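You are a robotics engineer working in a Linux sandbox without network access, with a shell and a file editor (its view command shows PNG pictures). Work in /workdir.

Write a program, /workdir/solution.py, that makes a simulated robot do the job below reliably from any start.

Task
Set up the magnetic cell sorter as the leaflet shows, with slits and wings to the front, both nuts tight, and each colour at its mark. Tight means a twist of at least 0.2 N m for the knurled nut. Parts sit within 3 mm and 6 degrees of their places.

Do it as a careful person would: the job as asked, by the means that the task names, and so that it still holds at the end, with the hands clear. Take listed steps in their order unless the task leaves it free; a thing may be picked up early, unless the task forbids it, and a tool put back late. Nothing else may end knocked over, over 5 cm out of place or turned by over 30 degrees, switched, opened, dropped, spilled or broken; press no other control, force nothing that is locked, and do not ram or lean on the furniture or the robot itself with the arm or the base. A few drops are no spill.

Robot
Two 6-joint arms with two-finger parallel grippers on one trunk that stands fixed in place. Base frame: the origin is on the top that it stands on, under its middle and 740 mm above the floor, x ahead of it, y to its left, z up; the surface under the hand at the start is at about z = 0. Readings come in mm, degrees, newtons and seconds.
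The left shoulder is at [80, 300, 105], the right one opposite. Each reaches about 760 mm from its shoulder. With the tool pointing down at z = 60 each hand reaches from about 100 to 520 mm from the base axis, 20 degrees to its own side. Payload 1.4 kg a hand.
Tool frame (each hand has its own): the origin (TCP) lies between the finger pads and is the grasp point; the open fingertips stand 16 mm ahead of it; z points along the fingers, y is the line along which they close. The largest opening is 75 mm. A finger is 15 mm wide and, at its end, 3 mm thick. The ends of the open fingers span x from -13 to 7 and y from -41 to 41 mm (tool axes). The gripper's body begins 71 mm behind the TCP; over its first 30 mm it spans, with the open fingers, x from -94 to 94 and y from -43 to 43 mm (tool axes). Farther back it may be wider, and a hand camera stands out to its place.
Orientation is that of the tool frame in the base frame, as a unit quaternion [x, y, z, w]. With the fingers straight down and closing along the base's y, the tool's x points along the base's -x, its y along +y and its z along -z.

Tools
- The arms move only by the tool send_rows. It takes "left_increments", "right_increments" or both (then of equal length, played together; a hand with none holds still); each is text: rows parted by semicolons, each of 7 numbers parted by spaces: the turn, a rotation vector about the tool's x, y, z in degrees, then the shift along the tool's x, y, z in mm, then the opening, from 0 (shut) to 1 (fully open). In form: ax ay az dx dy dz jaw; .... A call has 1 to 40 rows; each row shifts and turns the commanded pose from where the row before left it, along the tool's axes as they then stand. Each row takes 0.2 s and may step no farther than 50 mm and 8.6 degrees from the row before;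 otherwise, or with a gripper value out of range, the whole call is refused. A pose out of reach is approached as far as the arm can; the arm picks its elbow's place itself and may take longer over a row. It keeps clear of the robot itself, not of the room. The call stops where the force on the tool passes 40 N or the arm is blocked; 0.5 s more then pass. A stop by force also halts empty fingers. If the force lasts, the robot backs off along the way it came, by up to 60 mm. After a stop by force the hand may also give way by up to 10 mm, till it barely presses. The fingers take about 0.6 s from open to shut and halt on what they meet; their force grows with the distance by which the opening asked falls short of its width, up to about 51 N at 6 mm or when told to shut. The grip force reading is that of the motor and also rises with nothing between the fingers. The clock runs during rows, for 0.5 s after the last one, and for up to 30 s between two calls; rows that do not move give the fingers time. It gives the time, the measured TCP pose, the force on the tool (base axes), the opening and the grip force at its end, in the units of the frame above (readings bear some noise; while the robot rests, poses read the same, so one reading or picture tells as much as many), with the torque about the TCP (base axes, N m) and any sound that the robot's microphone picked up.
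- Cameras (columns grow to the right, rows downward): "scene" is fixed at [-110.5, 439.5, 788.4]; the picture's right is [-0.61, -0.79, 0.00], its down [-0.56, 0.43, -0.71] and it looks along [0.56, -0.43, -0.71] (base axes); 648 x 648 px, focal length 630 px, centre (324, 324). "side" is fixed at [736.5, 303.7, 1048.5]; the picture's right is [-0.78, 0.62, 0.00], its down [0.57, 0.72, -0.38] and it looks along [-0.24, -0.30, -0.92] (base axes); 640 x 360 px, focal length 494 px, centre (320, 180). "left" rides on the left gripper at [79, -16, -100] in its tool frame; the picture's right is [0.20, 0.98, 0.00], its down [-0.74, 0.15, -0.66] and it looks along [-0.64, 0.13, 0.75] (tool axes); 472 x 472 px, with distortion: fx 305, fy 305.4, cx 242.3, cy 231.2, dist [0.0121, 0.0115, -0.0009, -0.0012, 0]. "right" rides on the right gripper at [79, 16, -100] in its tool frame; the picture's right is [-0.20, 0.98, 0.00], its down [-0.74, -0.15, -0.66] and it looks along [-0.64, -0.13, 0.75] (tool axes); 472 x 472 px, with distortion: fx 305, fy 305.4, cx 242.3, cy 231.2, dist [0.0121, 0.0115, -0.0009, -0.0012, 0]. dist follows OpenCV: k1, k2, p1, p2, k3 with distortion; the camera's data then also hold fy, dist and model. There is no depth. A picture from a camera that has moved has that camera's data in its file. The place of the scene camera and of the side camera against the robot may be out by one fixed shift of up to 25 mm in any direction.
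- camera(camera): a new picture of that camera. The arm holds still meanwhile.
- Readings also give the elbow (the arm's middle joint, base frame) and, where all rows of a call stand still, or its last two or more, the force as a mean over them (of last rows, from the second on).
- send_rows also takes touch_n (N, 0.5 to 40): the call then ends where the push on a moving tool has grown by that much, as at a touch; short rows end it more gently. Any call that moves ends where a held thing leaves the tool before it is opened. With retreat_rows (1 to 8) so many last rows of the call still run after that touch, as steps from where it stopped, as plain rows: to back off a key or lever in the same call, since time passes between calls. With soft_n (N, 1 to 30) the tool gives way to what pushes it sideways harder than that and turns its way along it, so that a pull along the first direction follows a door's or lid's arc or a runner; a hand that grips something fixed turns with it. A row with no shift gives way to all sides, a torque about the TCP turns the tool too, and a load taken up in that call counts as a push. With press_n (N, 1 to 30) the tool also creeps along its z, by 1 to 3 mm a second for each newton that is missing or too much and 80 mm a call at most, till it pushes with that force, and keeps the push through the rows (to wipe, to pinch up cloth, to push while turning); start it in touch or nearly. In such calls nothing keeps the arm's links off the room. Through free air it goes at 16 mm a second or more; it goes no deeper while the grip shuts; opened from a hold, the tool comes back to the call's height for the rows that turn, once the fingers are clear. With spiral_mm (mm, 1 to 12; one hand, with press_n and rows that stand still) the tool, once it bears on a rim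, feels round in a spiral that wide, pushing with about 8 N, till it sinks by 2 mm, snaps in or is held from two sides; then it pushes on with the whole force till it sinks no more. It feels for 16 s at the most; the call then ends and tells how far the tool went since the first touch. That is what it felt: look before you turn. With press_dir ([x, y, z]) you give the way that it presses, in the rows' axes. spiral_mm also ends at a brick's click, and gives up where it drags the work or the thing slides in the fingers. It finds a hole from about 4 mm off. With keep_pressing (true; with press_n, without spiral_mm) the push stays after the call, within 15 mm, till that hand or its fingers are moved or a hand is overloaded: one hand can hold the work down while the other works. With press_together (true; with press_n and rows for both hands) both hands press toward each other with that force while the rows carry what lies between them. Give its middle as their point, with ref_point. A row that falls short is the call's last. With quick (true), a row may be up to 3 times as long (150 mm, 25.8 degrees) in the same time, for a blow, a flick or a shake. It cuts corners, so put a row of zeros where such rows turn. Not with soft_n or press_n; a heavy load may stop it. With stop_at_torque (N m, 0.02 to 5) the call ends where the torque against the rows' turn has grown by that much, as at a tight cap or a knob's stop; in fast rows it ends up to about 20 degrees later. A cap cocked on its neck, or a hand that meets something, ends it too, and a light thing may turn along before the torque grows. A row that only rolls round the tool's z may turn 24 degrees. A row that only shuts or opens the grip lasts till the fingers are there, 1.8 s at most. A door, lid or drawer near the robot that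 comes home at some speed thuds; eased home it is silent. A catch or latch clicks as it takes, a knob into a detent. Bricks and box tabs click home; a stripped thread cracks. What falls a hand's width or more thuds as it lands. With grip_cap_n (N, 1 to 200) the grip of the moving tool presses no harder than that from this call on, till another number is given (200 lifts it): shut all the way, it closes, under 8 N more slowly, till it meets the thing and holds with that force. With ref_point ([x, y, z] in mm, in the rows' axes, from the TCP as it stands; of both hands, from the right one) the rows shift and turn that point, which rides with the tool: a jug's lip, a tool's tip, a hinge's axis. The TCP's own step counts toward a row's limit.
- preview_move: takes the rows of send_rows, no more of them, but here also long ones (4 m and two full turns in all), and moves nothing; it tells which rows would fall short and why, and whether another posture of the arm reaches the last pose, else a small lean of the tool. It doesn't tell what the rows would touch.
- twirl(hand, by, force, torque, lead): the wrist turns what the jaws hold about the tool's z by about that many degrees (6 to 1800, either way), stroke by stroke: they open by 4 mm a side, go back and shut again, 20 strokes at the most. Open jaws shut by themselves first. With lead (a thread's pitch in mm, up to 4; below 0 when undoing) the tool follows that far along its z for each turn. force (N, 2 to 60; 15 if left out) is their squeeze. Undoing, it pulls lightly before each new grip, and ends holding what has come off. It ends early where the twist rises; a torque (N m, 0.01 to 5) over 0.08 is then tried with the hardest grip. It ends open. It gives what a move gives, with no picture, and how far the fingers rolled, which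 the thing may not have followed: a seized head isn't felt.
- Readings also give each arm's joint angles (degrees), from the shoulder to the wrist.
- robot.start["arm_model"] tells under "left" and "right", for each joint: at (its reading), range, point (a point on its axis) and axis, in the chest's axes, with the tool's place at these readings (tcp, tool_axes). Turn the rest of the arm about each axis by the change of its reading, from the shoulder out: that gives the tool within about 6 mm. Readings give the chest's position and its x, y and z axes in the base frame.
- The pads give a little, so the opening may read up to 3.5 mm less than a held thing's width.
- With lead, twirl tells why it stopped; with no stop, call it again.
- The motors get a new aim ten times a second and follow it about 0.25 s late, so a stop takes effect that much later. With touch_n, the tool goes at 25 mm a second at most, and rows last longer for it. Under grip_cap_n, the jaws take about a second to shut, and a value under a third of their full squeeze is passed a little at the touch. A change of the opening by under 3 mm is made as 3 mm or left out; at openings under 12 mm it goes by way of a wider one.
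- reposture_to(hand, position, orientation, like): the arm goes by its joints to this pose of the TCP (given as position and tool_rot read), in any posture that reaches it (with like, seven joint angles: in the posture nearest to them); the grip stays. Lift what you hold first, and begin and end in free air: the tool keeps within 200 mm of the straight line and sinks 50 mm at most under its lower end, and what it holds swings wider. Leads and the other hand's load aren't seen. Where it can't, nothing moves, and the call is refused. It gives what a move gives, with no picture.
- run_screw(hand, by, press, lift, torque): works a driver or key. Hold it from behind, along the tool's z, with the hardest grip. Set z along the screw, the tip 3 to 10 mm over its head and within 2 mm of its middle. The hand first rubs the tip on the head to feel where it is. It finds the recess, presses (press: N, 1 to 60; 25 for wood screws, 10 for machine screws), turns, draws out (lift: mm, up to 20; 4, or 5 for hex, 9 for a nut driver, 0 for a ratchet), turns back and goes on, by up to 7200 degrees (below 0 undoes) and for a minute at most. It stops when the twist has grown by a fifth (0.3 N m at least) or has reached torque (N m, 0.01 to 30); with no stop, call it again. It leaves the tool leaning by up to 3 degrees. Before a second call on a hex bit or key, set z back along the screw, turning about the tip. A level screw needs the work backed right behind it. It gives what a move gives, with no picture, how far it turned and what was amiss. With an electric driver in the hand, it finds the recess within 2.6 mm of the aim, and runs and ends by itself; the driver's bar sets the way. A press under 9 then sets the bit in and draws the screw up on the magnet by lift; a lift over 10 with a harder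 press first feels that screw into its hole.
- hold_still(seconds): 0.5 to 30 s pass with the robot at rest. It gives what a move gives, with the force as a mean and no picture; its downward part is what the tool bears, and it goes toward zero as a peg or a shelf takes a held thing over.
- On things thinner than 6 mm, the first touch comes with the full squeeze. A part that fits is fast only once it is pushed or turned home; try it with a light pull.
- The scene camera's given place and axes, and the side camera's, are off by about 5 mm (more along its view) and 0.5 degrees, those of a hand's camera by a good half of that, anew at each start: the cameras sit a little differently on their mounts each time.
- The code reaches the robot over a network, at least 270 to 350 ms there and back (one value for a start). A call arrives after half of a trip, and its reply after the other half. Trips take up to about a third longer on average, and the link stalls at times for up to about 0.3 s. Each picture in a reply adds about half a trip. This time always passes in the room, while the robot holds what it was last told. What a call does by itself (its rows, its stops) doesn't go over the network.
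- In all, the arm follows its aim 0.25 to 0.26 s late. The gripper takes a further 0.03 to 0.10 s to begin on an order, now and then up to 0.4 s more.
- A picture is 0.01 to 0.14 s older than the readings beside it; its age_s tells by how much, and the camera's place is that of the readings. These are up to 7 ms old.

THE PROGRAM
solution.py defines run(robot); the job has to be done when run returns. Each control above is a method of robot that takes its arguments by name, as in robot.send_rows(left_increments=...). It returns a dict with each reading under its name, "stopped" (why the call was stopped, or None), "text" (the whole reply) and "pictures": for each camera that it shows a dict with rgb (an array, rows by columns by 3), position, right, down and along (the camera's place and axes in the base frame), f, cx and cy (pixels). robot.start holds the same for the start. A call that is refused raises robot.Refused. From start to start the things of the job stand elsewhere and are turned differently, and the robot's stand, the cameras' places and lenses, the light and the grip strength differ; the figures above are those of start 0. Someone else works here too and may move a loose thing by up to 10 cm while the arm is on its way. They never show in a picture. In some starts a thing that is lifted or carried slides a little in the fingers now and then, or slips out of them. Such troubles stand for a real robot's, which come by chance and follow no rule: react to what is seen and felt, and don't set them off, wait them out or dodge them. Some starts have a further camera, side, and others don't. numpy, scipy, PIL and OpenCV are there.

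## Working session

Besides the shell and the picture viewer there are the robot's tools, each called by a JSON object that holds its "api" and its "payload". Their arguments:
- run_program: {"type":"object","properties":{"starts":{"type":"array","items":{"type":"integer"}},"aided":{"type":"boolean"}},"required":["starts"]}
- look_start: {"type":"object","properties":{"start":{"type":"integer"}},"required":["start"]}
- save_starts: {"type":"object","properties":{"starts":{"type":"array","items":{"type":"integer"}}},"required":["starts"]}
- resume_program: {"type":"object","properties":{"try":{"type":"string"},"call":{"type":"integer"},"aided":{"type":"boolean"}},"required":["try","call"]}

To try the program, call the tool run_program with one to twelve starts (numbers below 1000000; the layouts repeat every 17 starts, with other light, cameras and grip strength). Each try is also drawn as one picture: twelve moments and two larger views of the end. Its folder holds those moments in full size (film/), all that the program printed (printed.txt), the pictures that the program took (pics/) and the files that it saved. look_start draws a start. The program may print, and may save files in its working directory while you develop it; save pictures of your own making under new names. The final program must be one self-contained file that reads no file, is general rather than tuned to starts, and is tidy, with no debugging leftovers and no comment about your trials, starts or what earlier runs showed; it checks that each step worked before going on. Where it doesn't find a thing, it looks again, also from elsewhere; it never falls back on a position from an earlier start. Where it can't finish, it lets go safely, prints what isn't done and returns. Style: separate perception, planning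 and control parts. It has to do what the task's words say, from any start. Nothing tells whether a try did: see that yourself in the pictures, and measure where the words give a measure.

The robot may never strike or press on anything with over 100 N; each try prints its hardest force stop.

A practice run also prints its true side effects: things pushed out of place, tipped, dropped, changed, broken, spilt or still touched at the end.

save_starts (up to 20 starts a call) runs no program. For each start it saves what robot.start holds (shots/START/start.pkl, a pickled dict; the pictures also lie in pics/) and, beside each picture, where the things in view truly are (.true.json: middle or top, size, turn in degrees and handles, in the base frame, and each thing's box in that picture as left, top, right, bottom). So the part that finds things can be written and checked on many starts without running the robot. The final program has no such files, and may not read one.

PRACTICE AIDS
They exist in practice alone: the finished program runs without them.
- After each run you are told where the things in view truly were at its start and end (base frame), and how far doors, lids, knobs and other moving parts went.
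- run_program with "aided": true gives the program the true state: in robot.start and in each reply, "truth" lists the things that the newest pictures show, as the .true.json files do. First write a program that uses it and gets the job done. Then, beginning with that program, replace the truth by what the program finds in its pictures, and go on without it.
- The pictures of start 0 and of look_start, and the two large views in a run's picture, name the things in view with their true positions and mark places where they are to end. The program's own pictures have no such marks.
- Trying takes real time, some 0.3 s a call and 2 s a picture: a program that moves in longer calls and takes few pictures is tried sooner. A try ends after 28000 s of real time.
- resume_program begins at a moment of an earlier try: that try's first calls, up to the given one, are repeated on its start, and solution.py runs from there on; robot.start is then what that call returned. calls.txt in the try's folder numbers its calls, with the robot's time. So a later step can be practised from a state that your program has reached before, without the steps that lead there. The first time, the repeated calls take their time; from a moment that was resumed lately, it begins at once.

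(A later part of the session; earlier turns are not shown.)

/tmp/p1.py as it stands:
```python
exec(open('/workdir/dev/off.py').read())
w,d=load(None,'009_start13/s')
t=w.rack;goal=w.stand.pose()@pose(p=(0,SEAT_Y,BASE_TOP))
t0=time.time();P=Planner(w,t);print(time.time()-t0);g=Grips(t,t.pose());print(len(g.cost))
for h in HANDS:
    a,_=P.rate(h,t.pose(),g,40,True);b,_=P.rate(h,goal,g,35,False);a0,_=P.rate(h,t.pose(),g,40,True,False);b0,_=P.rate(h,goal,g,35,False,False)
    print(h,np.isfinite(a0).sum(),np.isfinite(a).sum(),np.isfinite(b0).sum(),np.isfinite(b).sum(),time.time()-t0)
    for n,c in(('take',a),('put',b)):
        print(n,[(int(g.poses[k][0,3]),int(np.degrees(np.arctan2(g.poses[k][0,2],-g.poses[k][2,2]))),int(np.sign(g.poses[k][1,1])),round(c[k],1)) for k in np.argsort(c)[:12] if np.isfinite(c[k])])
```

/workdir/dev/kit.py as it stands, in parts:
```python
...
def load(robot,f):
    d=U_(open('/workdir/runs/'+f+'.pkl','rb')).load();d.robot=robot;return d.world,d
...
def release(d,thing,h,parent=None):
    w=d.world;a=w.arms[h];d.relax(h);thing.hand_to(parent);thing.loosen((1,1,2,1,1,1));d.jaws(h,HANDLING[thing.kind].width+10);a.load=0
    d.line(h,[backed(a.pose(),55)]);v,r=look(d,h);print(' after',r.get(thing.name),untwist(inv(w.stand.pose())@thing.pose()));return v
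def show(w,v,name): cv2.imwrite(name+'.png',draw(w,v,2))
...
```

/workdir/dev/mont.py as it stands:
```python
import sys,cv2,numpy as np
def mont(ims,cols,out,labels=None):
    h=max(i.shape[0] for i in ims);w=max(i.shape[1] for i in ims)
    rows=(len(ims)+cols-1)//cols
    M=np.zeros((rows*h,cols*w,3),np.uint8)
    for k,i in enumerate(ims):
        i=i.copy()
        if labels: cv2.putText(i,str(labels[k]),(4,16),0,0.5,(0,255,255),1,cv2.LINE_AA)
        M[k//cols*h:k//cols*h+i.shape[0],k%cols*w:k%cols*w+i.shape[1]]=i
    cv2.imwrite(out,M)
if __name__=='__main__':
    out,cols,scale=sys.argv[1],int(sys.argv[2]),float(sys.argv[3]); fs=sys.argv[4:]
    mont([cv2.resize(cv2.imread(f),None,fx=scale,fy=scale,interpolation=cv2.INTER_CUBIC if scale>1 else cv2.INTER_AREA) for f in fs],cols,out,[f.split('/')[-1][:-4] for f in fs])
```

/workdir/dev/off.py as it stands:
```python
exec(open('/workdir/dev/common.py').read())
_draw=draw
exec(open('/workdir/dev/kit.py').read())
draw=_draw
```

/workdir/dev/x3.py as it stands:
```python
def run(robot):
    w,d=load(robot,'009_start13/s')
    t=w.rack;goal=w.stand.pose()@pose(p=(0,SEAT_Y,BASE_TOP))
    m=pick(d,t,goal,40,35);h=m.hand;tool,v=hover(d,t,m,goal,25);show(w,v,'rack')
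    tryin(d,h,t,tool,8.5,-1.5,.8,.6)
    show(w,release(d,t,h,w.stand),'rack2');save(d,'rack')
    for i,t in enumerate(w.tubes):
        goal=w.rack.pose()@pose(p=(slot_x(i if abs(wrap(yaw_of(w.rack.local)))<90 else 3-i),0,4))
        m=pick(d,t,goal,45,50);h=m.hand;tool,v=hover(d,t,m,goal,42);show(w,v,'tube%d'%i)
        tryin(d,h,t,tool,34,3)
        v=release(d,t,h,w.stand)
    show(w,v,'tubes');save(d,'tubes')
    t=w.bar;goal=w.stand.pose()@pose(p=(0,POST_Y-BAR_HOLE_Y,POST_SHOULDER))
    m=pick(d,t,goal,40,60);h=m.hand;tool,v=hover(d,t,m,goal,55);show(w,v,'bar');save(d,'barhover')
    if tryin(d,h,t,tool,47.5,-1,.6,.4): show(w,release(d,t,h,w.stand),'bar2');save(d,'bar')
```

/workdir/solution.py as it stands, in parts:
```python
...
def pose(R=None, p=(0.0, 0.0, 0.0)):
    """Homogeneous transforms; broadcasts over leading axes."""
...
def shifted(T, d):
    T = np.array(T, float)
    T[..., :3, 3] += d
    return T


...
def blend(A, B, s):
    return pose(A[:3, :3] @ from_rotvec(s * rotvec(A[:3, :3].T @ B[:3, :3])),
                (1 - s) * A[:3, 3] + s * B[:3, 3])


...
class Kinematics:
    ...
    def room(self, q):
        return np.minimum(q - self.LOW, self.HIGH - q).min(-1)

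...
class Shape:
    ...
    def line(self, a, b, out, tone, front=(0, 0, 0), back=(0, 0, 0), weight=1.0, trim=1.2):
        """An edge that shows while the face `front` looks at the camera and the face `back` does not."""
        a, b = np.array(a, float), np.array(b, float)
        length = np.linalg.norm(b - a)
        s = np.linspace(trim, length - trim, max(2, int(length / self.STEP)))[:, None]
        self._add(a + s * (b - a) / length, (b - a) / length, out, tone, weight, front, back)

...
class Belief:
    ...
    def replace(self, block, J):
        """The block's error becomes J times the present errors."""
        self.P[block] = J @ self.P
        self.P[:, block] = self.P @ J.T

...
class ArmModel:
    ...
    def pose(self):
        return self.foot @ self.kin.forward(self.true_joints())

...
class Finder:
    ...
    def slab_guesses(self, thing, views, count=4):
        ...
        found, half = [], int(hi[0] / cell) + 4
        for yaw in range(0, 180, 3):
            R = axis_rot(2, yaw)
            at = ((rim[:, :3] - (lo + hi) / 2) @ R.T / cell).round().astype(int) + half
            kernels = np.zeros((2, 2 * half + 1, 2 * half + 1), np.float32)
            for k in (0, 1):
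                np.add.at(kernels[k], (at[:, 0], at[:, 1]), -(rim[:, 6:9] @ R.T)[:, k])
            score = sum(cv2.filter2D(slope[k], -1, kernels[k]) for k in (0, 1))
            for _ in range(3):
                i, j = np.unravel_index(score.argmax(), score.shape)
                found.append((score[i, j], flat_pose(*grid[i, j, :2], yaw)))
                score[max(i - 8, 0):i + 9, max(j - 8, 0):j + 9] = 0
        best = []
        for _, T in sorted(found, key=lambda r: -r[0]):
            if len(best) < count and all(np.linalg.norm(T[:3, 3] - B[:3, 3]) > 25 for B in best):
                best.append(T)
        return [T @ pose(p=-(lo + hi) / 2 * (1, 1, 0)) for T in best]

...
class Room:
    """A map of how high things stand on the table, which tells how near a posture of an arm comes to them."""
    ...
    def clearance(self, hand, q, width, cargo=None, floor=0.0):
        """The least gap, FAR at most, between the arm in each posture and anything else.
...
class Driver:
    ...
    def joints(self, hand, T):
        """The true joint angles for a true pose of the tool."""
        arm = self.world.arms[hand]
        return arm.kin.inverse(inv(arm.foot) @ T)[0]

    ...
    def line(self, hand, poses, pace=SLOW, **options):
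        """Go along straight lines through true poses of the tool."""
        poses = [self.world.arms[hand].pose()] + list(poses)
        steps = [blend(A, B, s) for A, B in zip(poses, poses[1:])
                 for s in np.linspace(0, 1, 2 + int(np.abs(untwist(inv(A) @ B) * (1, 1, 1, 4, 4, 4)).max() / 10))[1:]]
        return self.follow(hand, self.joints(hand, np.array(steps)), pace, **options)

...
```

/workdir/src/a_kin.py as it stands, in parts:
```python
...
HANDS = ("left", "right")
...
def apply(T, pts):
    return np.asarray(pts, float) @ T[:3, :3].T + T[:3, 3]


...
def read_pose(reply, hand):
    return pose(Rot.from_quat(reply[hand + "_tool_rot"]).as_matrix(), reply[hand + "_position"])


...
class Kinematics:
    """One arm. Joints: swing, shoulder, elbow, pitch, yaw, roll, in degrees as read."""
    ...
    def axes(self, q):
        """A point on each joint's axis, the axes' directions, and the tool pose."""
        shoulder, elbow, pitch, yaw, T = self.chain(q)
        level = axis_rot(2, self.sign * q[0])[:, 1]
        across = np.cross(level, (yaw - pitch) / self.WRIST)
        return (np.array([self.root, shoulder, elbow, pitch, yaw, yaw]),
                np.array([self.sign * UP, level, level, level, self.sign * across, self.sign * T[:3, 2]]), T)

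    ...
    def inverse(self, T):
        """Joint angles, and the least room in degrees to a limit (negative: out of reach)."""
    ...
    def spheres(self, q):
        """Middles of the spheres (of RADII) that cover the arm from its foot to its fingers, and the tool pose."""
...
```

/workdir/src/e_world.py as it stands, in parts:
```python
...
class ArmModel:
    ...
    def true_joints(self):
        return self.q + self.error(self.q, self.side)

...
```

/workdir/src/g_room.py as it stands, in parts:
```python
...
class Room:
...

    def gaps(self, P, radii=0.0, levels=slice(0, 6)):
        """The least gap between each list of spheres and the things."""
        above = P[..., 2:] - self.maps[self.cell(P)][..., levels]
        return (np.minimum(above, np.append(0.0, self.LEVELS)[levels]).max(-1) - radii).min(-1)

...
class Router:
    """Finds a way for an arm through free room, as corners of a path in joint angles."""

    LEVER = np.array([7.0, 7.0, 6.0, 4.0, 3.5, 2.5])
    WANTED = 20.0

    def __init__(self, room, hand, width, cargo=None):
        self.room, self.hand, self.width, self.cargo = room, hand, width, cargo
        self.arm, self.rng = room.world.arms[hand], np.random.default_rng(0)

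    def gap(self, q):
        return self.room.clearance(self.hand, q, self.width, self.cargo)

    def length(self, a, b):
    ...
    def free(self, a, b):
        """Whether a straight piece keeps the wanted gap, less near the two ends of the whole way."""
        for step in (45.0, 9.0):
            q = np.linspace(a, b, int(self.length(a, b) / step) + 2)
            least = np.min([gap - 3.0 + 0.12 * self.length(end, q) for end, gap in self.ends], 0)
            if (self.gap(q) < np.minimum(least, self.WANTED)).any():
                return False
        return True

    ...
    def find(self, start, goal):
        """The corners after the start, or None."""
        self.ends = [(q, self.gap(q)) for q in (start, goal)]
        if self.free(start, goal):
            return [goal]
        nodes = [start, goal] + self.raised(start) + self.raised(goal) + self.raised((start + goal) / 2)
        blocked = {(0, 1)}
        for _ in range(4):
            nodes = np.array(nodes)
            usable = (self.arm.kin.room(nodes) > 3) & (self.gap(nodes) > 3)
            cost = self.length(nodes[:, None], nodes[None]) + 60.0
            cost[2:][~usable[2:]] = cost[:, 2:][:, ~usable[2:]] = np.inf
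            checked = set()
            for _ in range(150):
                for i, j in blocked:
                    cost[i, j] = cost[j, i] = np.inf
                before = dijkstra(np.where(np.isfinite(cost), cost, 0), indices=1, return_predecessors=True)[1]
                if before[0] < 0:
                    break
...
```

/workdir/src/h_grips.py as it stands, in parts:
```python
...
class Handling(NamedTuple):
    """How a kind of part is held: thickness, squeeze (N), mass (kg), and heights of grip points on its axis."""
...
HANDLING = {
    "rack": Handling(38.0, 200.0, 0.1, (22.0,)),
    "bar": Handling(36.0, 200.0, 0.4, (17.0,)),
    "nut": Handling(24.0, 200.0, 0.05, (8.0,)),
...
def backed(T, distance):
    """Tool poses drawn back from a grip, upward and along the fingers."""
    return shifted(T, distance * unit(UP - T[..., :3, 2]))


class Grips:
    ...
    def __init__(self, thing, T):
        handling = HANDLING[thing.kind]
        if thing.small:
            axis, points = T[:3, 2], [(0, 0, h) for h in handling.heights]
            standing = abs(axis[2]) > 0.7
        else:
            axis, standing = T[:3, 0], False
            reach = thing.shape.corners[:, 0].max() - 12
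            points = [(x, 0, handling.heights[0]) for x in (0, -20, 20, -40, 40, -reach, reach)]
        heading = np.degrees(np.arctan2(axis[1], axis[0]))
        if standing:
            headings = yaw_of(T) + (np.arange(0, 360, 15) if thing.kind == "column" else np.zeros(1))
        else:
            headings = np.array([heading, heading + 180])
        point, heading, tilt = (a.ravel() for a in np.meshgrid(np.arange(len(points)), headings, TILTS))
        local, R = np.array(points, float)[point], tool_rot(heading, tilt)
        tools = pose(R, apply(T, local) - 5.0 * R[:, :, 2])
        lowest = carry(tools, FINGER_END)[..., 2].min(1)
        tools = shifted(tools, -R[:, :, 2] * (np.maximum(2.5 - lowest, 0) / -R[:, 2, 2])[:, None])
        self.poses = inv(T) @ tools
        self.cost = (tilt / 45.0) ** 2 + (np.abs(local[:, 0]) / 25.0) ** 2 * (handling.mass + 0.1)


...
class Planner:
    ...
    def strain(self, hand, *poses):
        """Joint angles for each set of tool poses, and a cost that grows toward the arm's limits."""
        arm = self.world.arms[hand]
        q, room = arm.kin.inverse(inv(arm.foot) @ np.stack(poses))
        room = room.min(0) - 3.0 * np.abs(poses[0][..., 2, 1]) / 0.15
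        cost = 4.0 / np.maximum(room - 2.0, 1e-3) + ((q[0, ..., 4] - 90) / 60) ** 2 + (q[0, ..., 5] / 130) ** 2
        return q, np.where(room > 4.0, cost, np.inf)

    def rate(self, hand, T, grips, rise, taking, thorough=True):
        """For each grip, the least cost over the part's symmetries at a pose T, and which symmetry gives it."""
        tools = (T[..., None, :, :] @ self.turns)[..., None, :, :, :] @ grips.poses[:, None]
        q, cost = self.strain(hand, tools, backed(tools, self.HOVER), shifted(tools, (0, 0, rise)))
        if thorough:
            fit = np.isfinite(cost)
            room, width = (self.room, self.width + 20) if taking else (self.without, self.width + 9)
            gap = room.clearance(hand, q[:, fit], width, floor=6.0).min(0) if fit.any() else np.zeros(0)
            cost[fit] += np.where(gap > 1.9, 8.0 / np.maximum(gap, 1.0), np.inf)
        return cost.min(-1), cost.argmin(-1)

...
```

```bash
cd /workdir && python3 - <<'E'
p='/workdir/src/h_grips.py';s=open(p).read()
s=s.replace('''Handling(38.0, 200.0, 0.1, (22.0,))''','''Handling(38.0, 200.0, 0.1, (24.0, 31.0))''').replace("Handling(36.0, 200.0, 0.4, (17.0,))","Handling(36.0, 200.0, 0.4, (16.0,))")
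s=s.replace('''points = [(x, 0, handling.heights[0]) for x in (0, -20, 20, -40, 40, -reach, reach)]''','''points = [(x, 0, h) for x in (0, -20, 20, -40, 40, -53, 53, -reach, reach) for h in handling.heights]''')
s=s.replace('''        q, cost = self.strain(hand, tools, backed(tools, self.HOVER), shifted(tools, (0, 0, rise)))
''','''        away = backed(tools, self.HOVER) if taking else shifted(tools, (0, 0, rise / 2))
        q, cost = self.strain(hand, tools, away, shifted(tools, (0, 0, rise)))
''')
s=s.replace("self.cost = (tilt / 45.0) ** 2 + (np.abs(local[:, 0]) / 25.0) ** 2 * (handling.mass + 0.1)","self.cost = (tilt / 45.0) ** 2 + (local[:, 0] / 25.0) ** 2 * (handling.mass + 0.1) + 0.05 * (local[:, 2] - handling.heights[0])")
open(p,'w').write(s)
p='/workdir/dev/kit.py';s=open(p).read()
s=s.replace('''    d.line(h,[backed(a.pose(),55)]);v,r''','''    T=a.pose();opts=[backed(T,55),shifted(T,(0,0,50)),T@pose(p=(0,0,-55)),backed(T,35),shifted(T,(0,0,30))];R=Room(w,[thing]);Q=d.joints(h,np.array([[blend(T,o,s) for s in(.3,.6,1)] for o in opts]))
    d.line(h,[opts[np.argmax(np.minimum(R.clearance(h,Q,a.width),3*a.kin.room(Q)).sum(1)-[0,1,2,8,8])]]);v,r''')
open(p,'w').write(s)
E
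OMP_NUM_THREADS=1 python3 /tmp/p1.py | sed 's/np.float64//g'; cat src/[a-m]_*.py dev/kit.py dev/x3.py > solution.py
```

```text
0.11868691444396973
540
left 526 48 124 8 0.3573744297027588
take [(0, 7, 1, (2.4)), (0, -8, -1, (2.4)), (18, 14, 1, (2.5)), (-18, -15, -1, (2.5)), (38, 14, 1, (2.5)), (-38, -15, -1, (2.5)), (51, 14, 1, (2.6)), (-51, -15, -1, (2.6)), (19, 7, 1, (2.8)), (-19, -8, -1, (2.8)), (38, 19, 1, (2.9)), (-38, -20, -1, (2.9))]
put [(-16, -44, -1, (3.5)), (16, 43, 1, (3.5)), (-49, -47, -1, (3.7)), (49, 46, 1, (3.7)), (-49, -47, -1, (4.2)), (49, 46, 1, (4.2)), (-36, -44, -1, (4.2)), (36, 43, 1, (4.3))]
right 422 250 394 6 0.6360647678375244
take [(-19, 0, -1, (1.9)), (20, 0, 1, (1.9)), (-39, 0, 1, (1.9)), (40, 0, -1, (1.9)), (0, 0, -1, (2.0)), (0, 0, 1, (2.0)), (-52, 0, 1, (2.0)), (53, 0, -1, (2.0)), (-66, 0, 1, (2.0)), (66, 0, -1, (2.0)), (20, 0, -1, (2.0)), (-19, 0, 1, (2.0))]
put [(66, -8, -1, (2.9)), (-66, 7, 1, (2.9)), (66, 0, -1, (2.9)), (-66, 0, 1, (2.9)), (-54, 19, 1, (4.1)), (54, -20, -1, (4.1))]
```

{"api": "resume_program", "payload": {"try": "009_start13", "call": 36}}

```text
start 13: the program crashed; ended at 76 s after 0 calls; force stops 0; side effects: none; picture: runs/011_start13/film.png
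truly, at the start (base frame, mm): sorter stand middle [359.0, -177.0, 77.0], turned -7.0 degrees; collecting rack middle [102.0, -144.0, 18.0], turned -22.0 degrees; magnet bar middle [163.0, 85.0, 15.0], turned -150.0 degrees; collecting tube middle [201.0, -493.0, 42.0], turned -68.0 degrees; separation column middle [296.0, -354.0, 52.0], turned -96.0 degrees; cell strainer middle [415.0, -322.0, 14.0], turned -68.0 degrees; collecting tube middle [168.0, -411.0, 42.0], turned -68.0 degrees; separation column middle [291.0, -397.0, 52.0], turned -96.0 degrees; cell strainer middle [80.0, -584.0, 14.0], turned 86.0 degrees; collecting tube middle [217.0, -534.0, 42.0], turned -68.0 degrees; separation column middle [287.0, -441.0, 52.0], turned -96.0 degrees; cell strainer middle [519.0, -317.0, 14.0], turned 61.0 degrees; collecting tube middle [184.0, -452.0, 42.0], turned -68.0 degrees; separation column middle [282.0, -485.0, 52.0], turned -96.0 degrees; cell strainer middle [457.0, -472.0, 14.0], turned 73.0 degrees; knurled nut middle [360.0, 65.0, 8.0], turned -89.0 degrees
truly, at the end (base frame, mm): sorter stand middle [359.0, -177.0, 77.0], turned -7.0 degrees; collecting rack middle [102.0, -144.0, 18.0], turned -22.0 degrees; magnet bar middle [163.0, 85.0, 15.0], turned -150.0 degrees; collecting tube middle [201.0, -493.0, 42.0], turned -68.0 degrees; separation column middle [296.0, -354.0, 52.0], turned -96.0 degrees; cell strainer middle [415.0, -322.0, 14.0], turned -68.0 degrees; collecting tube middle [168.0, -411.0, 42.0], turned -68.0 degrees; separation column middle [291.0, -397.0, 52.0], turned -96.0 degrees; cell strainer middle [80.0, -584.0, 14.0], turned 86.0 degrees; collecting tube middle [217.0, -534.0, 42.0], turned -68.0 degrees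; separation column middle [287.0, -441.0, 52.0], turned -96.0 degrees; cell strainer middle [519.0, -317.0, 14.0], turned 61.0 degrees; collecting tube middle [184.0, -452.0, 42.0], turned -68.0 degrees; separation column middle [282.0, -485.0, 52.0], turned -96.0 degrees; cell strainer middle [457.0, -472.0, 14.0], turned 73.0 degrees; knurled nut middle [360.0, 65.0, 8.0], turned -89.0 degrees
rack right cost 9.6 q [ 69. -22. 142.  60.  89. -89.] [ 25.  10. 113.  59.  89.  31.]
Traceback (most recent call last):
  File "solution.py", line 1904, in run
    m=pick(d,t,goal,40,35);h=m.hand;tool,v=hover(d,t,m,goal,25);show(w,v,'rack')
  File "solution.py", line 1861, in pick
    d.opening[h]=H.width+20;go(d,h,backed(T,55));r=look(d,h)[1];print(' seen',r.get(thing.name))
                            ~~^^^^^^^^^^^^^^^^^^
  File "solution.py", line 1840, in go
    if way is None or a.kin.room(q)<0: raise Trouble('no way %s %s'%(q,Room(w).clearance(h,q,a.width,cargo)))
                                       ^^^^^^^^^^^^^^^^^^^^^^^^^^^^^^^^^^^^^^^^^^^^^^^^^^^^^^^^^^^^^^^^^^^^^^
<run_path>.Trouble: no way [ 68.47 -24.15 130.95  73.68  88.52 -89.48] 17.0
```

```bash
cd /workdir && cat > /tmp/p2.py <<'E'
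exec(open('/workdir/dev/off.py').read())
w,d=load(None,'009_start13/s')
h='right';a=w.arms[h];R=Room(w);r=Router(R,h,75);q=np.array([ 68.47,-24.15,130.95,73.68,88.52,-89.48])
print(a.true_joints(),r.gap(np.linspace(a.true_joints(),q,12)))
o=w.arms['left'];th=apply(o.foot,o.kin.spheres(o.true_joints())[0])
for x in np.linspace(a.true_joints(),q,5):
    b=apply(a.foot,a.kin.spheres(x)[0]);print(((b[:,:2]@R.fence[:,:2].T+R.fence[:,2]).max(-1)+a.kin.RADII).round())
print(w.ground[:,:2].round().tolist())
E
OMP_NUM_THREADS=1 python3 /tmp/p2.py | sed 's/np.float64//g'
```

```text
[-62.19 -14.16  79.94  85.47  88.86   2.5 ] [17.   17.   17.   17.   17.   17.   14.56 12.88 14.63  3.   17.   17.  ]
[ -77.  -70.  -77.  -71.  -65.  -58.  -44.  -38.  -60.  -76.  -91. -107. -121. -139. -143. -151. -159. -119. -173. -170. -153. -150.]
[ -86.  -79.  -78.  -65.  -51.  -37.  -15.   -7.  -51.  -89. -127. -165. -201. -229. -224. -244. -256. -222. -257. -257. -192. -152.]
[ -89.  -83.  -77.  -58.  -40.  -21.    5.    6.  -48.  -97. -145. -194. -241. -265. -256. -278. -288. -259. -258. -289. -229. -190.]
[ -87.  -80.  -75.  -57.  -38.  -20.    6.   -3.  -51.  -93. -135. -177. -217. -231. -285. -239. -244. -264. -201. -260. -254. -252.]
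[ -79.  -72.  -74.  -62.  -51.  -39.  -20.  -32.  -59.  -81. -103. -124. -144. -149. -171. -154. -154. -156. -127. -186. -231. -273.]
[[-55.0, 300.0], [-70.0, -129.0], [-55.0, -300.0], [-23.0, -581.0], [-11.0, -626.0], [-9.0, -631.0], [24.0, -664.0], [28.0, -668.0], [237.0, -739.0], [266.0, -746.0], [295.0, -739.0], [447.0, -636.0], [480.0, -603.0], [542.0, -518.0], [604.0, -364.0], [606.0, -358.0], [618.0, -313.0], [676.0, -69.0], [658.0, 349.0], [657.0, 351.0], [655.0, 353.0], [653.0, 354.0], [439.0, 386.0], [60.0, 415.0], [3.0, 400.0], [-40.0, 358.0]]
```

```bash
cd /workdir && python3 - <<'E'
p='/workdir/src/g_room.py';s=open(p).read()
s=s.replace("levels=slice(0, 6)","levels=slice(0, 7)")
s=s.replace("    WANTED = 20.0\n","")
s=s.replace("np.minimum(least, self.WANTED)","np.minimum(least, self.wanted)")
s=s.replace('''        self.ends = [(q, self.gap(q)) for q in (start, goal)]
        if self.free''','''        self.ends = [(q, self.gap(q)) for q in (start, goal)]
        for self.wanted in (18.0, 11.0, 5.0):
            way = self.search(start, goal)
            if way is not None:
                return way
        return None

    def search(self, start, goal):
        if self.free''').replace("for _ in range(4):\n            nodes","for _ in range(3):\n            nodes")
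open(p,'w').write(s)
E
cat >> /tmp/p2.py <<'E'
t0=time.time();print(r.find(a.true_joints(),q),time.time()-t0)
E
OMP_NUM_THREADS=1 python3 /tmp/p2.py | tail -1;  cat src/[a-m]_*.py dev/kit.py dev/x3.py > solution.py
```

```text
[array([ -1.14,  -1.88,  79.07,  64.41, 107.37, -46.84]), array([ 68.47, -19.15, 105.95,  83.68,  88.52, -89.48]), array([ 68.47, -24.15, 130.95,  73.68,  88.52, -89.48])] 0.07315683364868164
```

{"api": "resume_program", "payload": {"try": "009_start13", "call": 36}}

```text
start 13: the program ran to its end; ended at 365 s after 161 calls; force stops 0; side effects: so magnet is still touched; so stand is still touched; picture: runs/012_start13/film.png
truly, at the start (base frame, mm): sorter stand middle [359.0, -177.0, 77.0], turned -7.0 degrees; collecting rack middle [102.0, -144.0, 18.0], turned -22.0 degrees; magnet bar middle [163.0, 85.0, 15.0], turned -150.0 degrees; collecting tube middle [201.0, -493.0, 42.0], turned -68.0 degrees; separation column middle [296.0, -354.0, 52.0], turned -96.0 degrees; cell strainer middle [415.0, -322.0, 14.0], turned -68.0 degrees; collecting tube middle [168.0, -411.0, 42.0], turned -68.0 degrees; separation column middle [291.0, -397.0, 52.0], turned -96.0 degrees; cell strainer middle [80.0, -584.0, 14.0], turned 86.0 degrees; collecting tube middle [217.0, -534.0, 42.0], turned -68.0 degrees; separation column middle [287.0, -441.0, 52.0], turned -96.0 degrees; cell strainer middle [519.0, -317.0, 14.0], turned 61.0 degrees; collecting tube middle [184.0, -452.0, 42.0], turned -68.0 degrees; separation column middle [282.0, -485.0, 52.0], turned -96.0 degrees; cell strainer middle [457.0, -472.0, 14.0], turned 73.0 degrees; knurled nut middle [360.0, 65.0, 8.0], turned -89.0 degrees
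truly, at the end (base frame, mm): sorter stand middle [359.0, -177.0, 77.0], turned -7.0 degrees; collecting rack middle [355.0, -212.0, 37.0], turned 173.0 degrees; magnet bar middle [347.0, -188.0, 134.0], turned -11.0 degrees; collecting tube middle [291.0, -248.0, 19.0], turned 4.0 degrees; separation column middle [296.0, -354.0, 52.0], turned -96.0 degrees; cell strainer middle [415.0, -322.0, 14.0], turned -68.0 degrees; collecting tube middle [331.0, -251.0, 20.0], turned -14.0 degrees; separation column middle [291.0, -397.0, 52.0], turned -96.0 degrees; cell strainer middle [80.0, -584.0, 14.0], turned 86.0 degrees; collecting tube middle [371.0, -254.0, 20.0], turned 38.0 degrees; separation column middle [287.0, -441.0, 52.0], turned -96.0 degrees; cell strainer middle [519.0, -317.0, 14.0], turned 61.0 degrees; collecting tube middle [411.0, -243.0, 27.0], turned -6.0 degrees; separation column middle [282.0, -485.0, 52.0], turned -96.0 degrees; cell strainer middle [457.0, -472.0, 14.0], turned 73.0 degrees; knurled nut middle [360.0, 65.0, 8.0], turned -89.0 degrees
 'rack': True, 'column holder': True, 'spare holder': True, 'green tube': True, 'orange tube': True, 'blue tube': True, 'column': True} [ 0.19 -0.06 -0.08  0.01 -0.28 -0.  ]
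  try True [-0.17 -0.1  -0.64] -> [ 0.54 -0.25 -0.9 ] [-0.4, -1.0, 1.6]
  end [ 0.79  0.33 -1.11  0.09  0.08  0.05] [2.6, 0.8, 1.2] [-0.02, 0.06, -0.06]
 after True [ 18.89  -0.78  19.12   0.53  -0.6  120.12]
yellow tube right cost 7.9 q [-88. -10. 137.  63.  64.  67.] [ -1.  18. 106.  54.  60.  96.]
 seen True
 miss [ 0.4  -0.46 -0.11 -0.51  0.14  0.03]
 shut t248 [ 180.07 -449.26   66.82] F [0.1, 1.0, -0.2] M [0.02, 0.0, 0.0] w 11.2 20.8
 grip shift [-0.   -0.35  0.  ] [0.34 0.   0.2 ]
 up t250 [ 180.27 -450.3   111.99] F [-0.5, -0.2, -2.1] M [-0.03, -0.01, 0.03] w 11.2 21.1
 short [ 0.04 -0.11  0.19  0.08  0.16  0.05]
 seen True [-0.08 -0.21  0.12  0.98  0.19  0.  ]
 hover {'stand': True, 'rack': True, 'green tube': True, 'blue tube': True, 'yellow tube': True, 'blue strainer': True, 'nut': True} [-0.07  0.09  0.09  0.23  0.21 -0.  ]
  try True [ 0.41 -0.15 -0.91] -> [-0.8   0.18 -2.23] [-0.3, -0.5, 1.2]
  end [ 0.35 -1.5  -2.13 -0.87 -0.23  0.08] [0.4, 0.2, 1.2] [0.06, 0.06, -0.1]
 after True [ 58.76  -1.31  21.77   0.17  -2.24 179.83]
saved tubes t 271.3
bar left cost 18.1 q [ 23.  25. 119.  63.  59.  46.] [  77.   41.   64.   60.  127. -114.]
 seen True
 miss [0.04 0.09 0.11 0.03 0.24 0.05]
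 shut t282 [207.1  115.84  19.9 ] F [0.5, 0.6, 3.6] M [0.3, -0.33, -0.08] w 36.0 54.0
 grip shift [-0.   -0.37  0.  ] [0.24 0.   0.2 ]
 up t284 [217.74 120.59  38.35] F [2.2, 0.0, -8.8] M [0.07, -0.34, 0.06] w 36.0 54.1
 short [ 0.02 -1.05 -0.38  5.05 -3.69  0.06]
 seen True [-0.34  0.47 -1.24 -0.4  -0.03  0.33]
 hover {'stand': True, 'column holder': True, 'green strainer': True, 'nut': True} [ 0.    0.   -0.01 -0.    0.01 -0.01]
saved barhover t 296.1
  try False [  1.8  -24.62  12.73] -> [  2.73 -24.92   5.37] [-1.4, 9.2, -3.9]
  end [ -7.4  -22.1  -31.39   0.47   3.19  -3.93] [-1.0, 5.5, 5.0] [0.15, 0.64, 0.65]
  try False [ -4.42 -23.86   5.72] -> [  2.27 -26.65  11.7 ] [2.4, 0.6, -0.5]
  end [ -5.65 -25.25 -25.08  -1.25   2.03  -3.15] [0.2, 2.8, 4.7] [0.25, 0.54, 0.78]
  try False [  1.7  -27.45  19.33] -> [  5.69 -26.56  15.88] [0.9, -0.8, 0.0]
  end [ -5.16 -24.49 -19.62  -2.4    1.73  -2.71] [0.6, 1.0, 3.8] [0.38, 0.58, 0.81]
  try False [10.49  4.56 14.93] -> [ 7.07  6.49 11.95] [-0.9, 1.6, -6.5]
  end [  6.9    8.15 -31.58   3.56   0.4    1.58] [-2.0, -2.5, 6.1] [0.41, 0.95, -0.01]
```

```bash
cd /workdir; head -32 runs/012_start13/printed.txt | cut -c1-230; ls runs/012_start13; python3 dev/mont.py v/a.png 3 0.6 runs/012_start13/{rack,rack2,tube0,tube3,tubes,bar}.png
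```

```text
rack right cost 9.6 q [ 69. -22. 142.  60.  89. -89.] [ 25.  10. 113.  59.  89.  31.]
 seen False
refound [145.3  -95.53  -0.  ]
rack right cost 9.5 q [ 62.  -8. 132.  56.  89. -87.] [ 25.  10. 113.  59.  89.  32.]
 seen True
 miss [ 0.02  0.33  0.7   0.09 -0.13  0.16]
 shut t101 [ 202.23 -130.48   34.87] F [-0.9, -0.3, 2.7] M [-0.09, 0.05, -0.08] w 37.6 54.0
 grip shift [0.   0.67 0.  ] [-0.26  0.    0.05]
 up t103 [ 202.03 -131.51   71.36] F [-1.2, 0.1, -4.9] M [-0.03, -0.14, -0.01] w 37.6 53.9
 short [ 0.06 -0.67 -0.08  0.01 -0.07  0.06]
 seen True [-1.25  0.13 -0.29 -0.37 -0.33  0.08]
 hover {'stand': True, 'rack': True, 'spare holder': True, 'yellow strainer': True, 'nut': True} [ 0.   -0.06  0.13  0.   -0.09  0.01]
  try False [-0.22 -0.48 -2.36] -> [0.34 0.39 0.87] [-1.8, 0.1, 0.5]
  end [ 0.09  0.63 -1.17  0.15 -0.12 -0.03] [-0.1, 0.6, 2.1] [0.02, -0.13, -0.02]
 after True [ 0.35 -1.9  10.79  1.22 -0.21  0.25]
saved rack t 135.6
green tube right cost 5.1 q [-53.   3. 115.  62.  92.  -0.] [ 24.   9. 107.  65.  89.  30.]
 seen True
 miss [-0.49  0.17  0.71  0.12 -0.29  0.42]
 shut t149 [ 199.66 -489.31   68.3 ] F [0.5, 0.4, 0.0] M [0.01, -0.03, -0.01] w 10.8 21.1
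 grip shift [ 0.   -0.22  0.  ] [ 0.59  0.   -0.01]
 up t152 [ 200.75 -490.63  113.55] F [0.7, 0.5, -1.9] M [-0.04, -0.01, 0.04] w 10.8 21.0
 short [-0.1  -0.27  0.31  0.05  0.05 -0.05]
 seen True [ 0.17  0.01 -0.09  0.16 -0.27  0.  ]
 hover {'stand': True, 'rack': True, 'column holder': True, 'spare holder': True, 'green tube': True, 'green strainer': True, 'yellow strainer': True, 'nut': True, 'leaflet': True} [ 0.19  0.07  0.05  0.06 -0.14 -0.  ]
  try True [ 0.02  0.22 -0.93] -> [-0.36  0.35 -0.64] [-0.2, -0.3, 1.2]
  end [-0.72  0.36 -0.66  0.15 -0.15 -0.01] [0.6, -0.2, 1.4] [-0.04, 0.08, 0.05]
 after True [-60.08  -1.97  18.43   0.49  -0.25 165.29]
orange tube right cost 5.4 q [-48. -24. 136.  62.  94.  20.] [ 24.   9. 105.  58.  88.   0.]
 seen True
 miss [-0.12  0.72 -1.02  0.01 -0.06 -0.06]
 shut t182 [ 165.17 -407.9    68.2 ] F [0.5, -0.6, 0.5] M [0.01, 0.0, 0.0] w 11.2 21.6
bar.png
barhover.pkl
calls.txt
film
film.png
pics
printed.txt
rack.pkl
rack.png
rack2.png
solution.py
tube0.png
tube1.png
tube2.png
tube3.png
tubes.pkl
tubes.png
```

View /workdir/v/a.png

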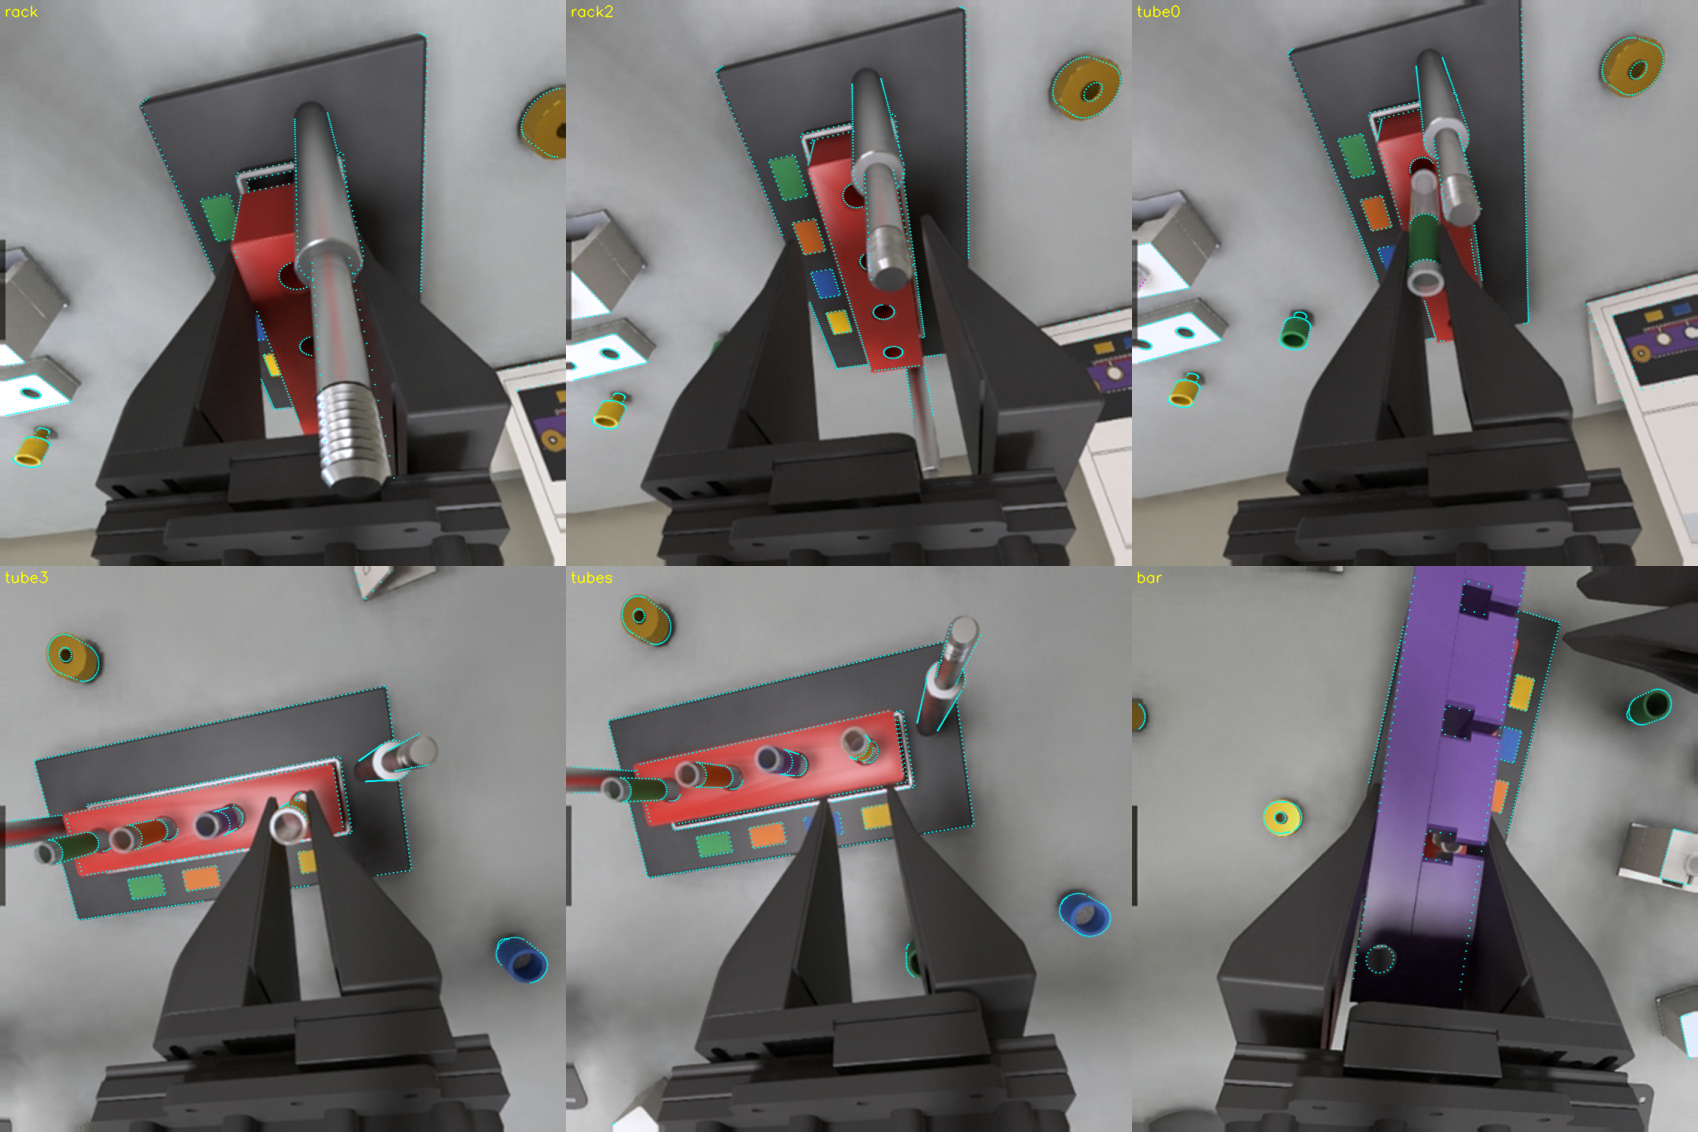

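```bash
cd /workdir
cat > /tmp/k.py <<'E'
exec(open('/workdir/dev/off.py').read())
X=[];Y=[]
for run in ('004_start3','004_start8','007_start3','007_start13'):
    L=pickle.load(open(f'/workdir/runs/{run}/log.pkl','rb'))
    L=L if isinstance(L,dict) else dict(log=L)
    for e in L['log']:
        h=e['cam']
        if h not in HANDS: continue
        k=Kinematics(h);r=e['state'];q=k.inverse(read_pose(r,h))[0];at,al,T=k.axes(q)
        F=np.array(r[h+'_wrist_force']);M=np.array(r[h+'_torque'])
        X.append(k.inverse(e['cmd'][h])[0]-q);Y.append(np.cross(al,T[:3,3]-at)@F/1000+al@M)
X=np.array(X);Y=np.array(Y);print(len(X))
for j in range(6):
    m=abs(X[:,j])<2;print(j,np.polyfit(X[m,j],Y[m,j],1)*57.3,np.corrcoef(X[m,j],Y[m,j])[0,1].round(2))
w,d=load(None,'012_start13/barhover');h='left';a=w.arms[h];at,al,T=a.kin.axes(a.q);r=d.reply
lag=a.kin.inverse(d.aim[h])[0]-a.q;tau=np.cross(al,T[:3,3]-at)@np.array(r[h+'_wrist_force'])/1000+al@np.array(r[h+'_torque'])
c=apply(T@w.bar.local,(0,0,15));g=np.cross(al,c-at)@(0,0,-9.81)/1000
print('lag',lag,'tau',tau,'K',tau/np.radians(lag),'mass',tau/g,g,a.q)
E
OMP_NUM_THREADS=1 python3 /tmp/k.py; grep -n " 271.3 s" runs/012_start13/calls.txt; head -3 runs/012_start13/calls.txt
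```

```text
174
0 [-40.76   7.  ] -0.36
1 [31.56  9.03] 0.57
2 [-84.21   3.46] -0.65
3 [43.76 10.46] 0.46
4 [1.49 2.4 ] 0.07
5 [-8.33 -1.56] -0.33
lag [ 2.25 -2.57  0.72 -6.38  3.67 -4.09] tau [-1.84  1.36  0.83  0.24 -0.44  0.54] K [-46.75 -30.16  66.17  -2.14  -6.85  -7.59] mass [   -inf    0.28    0.27    0.35    0.26 -257.26] [ 0.    4.89  3.08  0.69 -1.71 -0.  ] [  75.79   44.41   44.38   79.47  123.32 -111.38]
141:141 271.3 s send_rows
1 2.5 s send_rows
2 3.6 s reposture_to
3 7.3 s send_rows/tmp/k.py:18: RuntimeWarning: divide by zero encountered in divide
  print('lag',lag,'tau',tau,'K',tau/np.radians(lag),'mass',tau/g,g,a.q)
```

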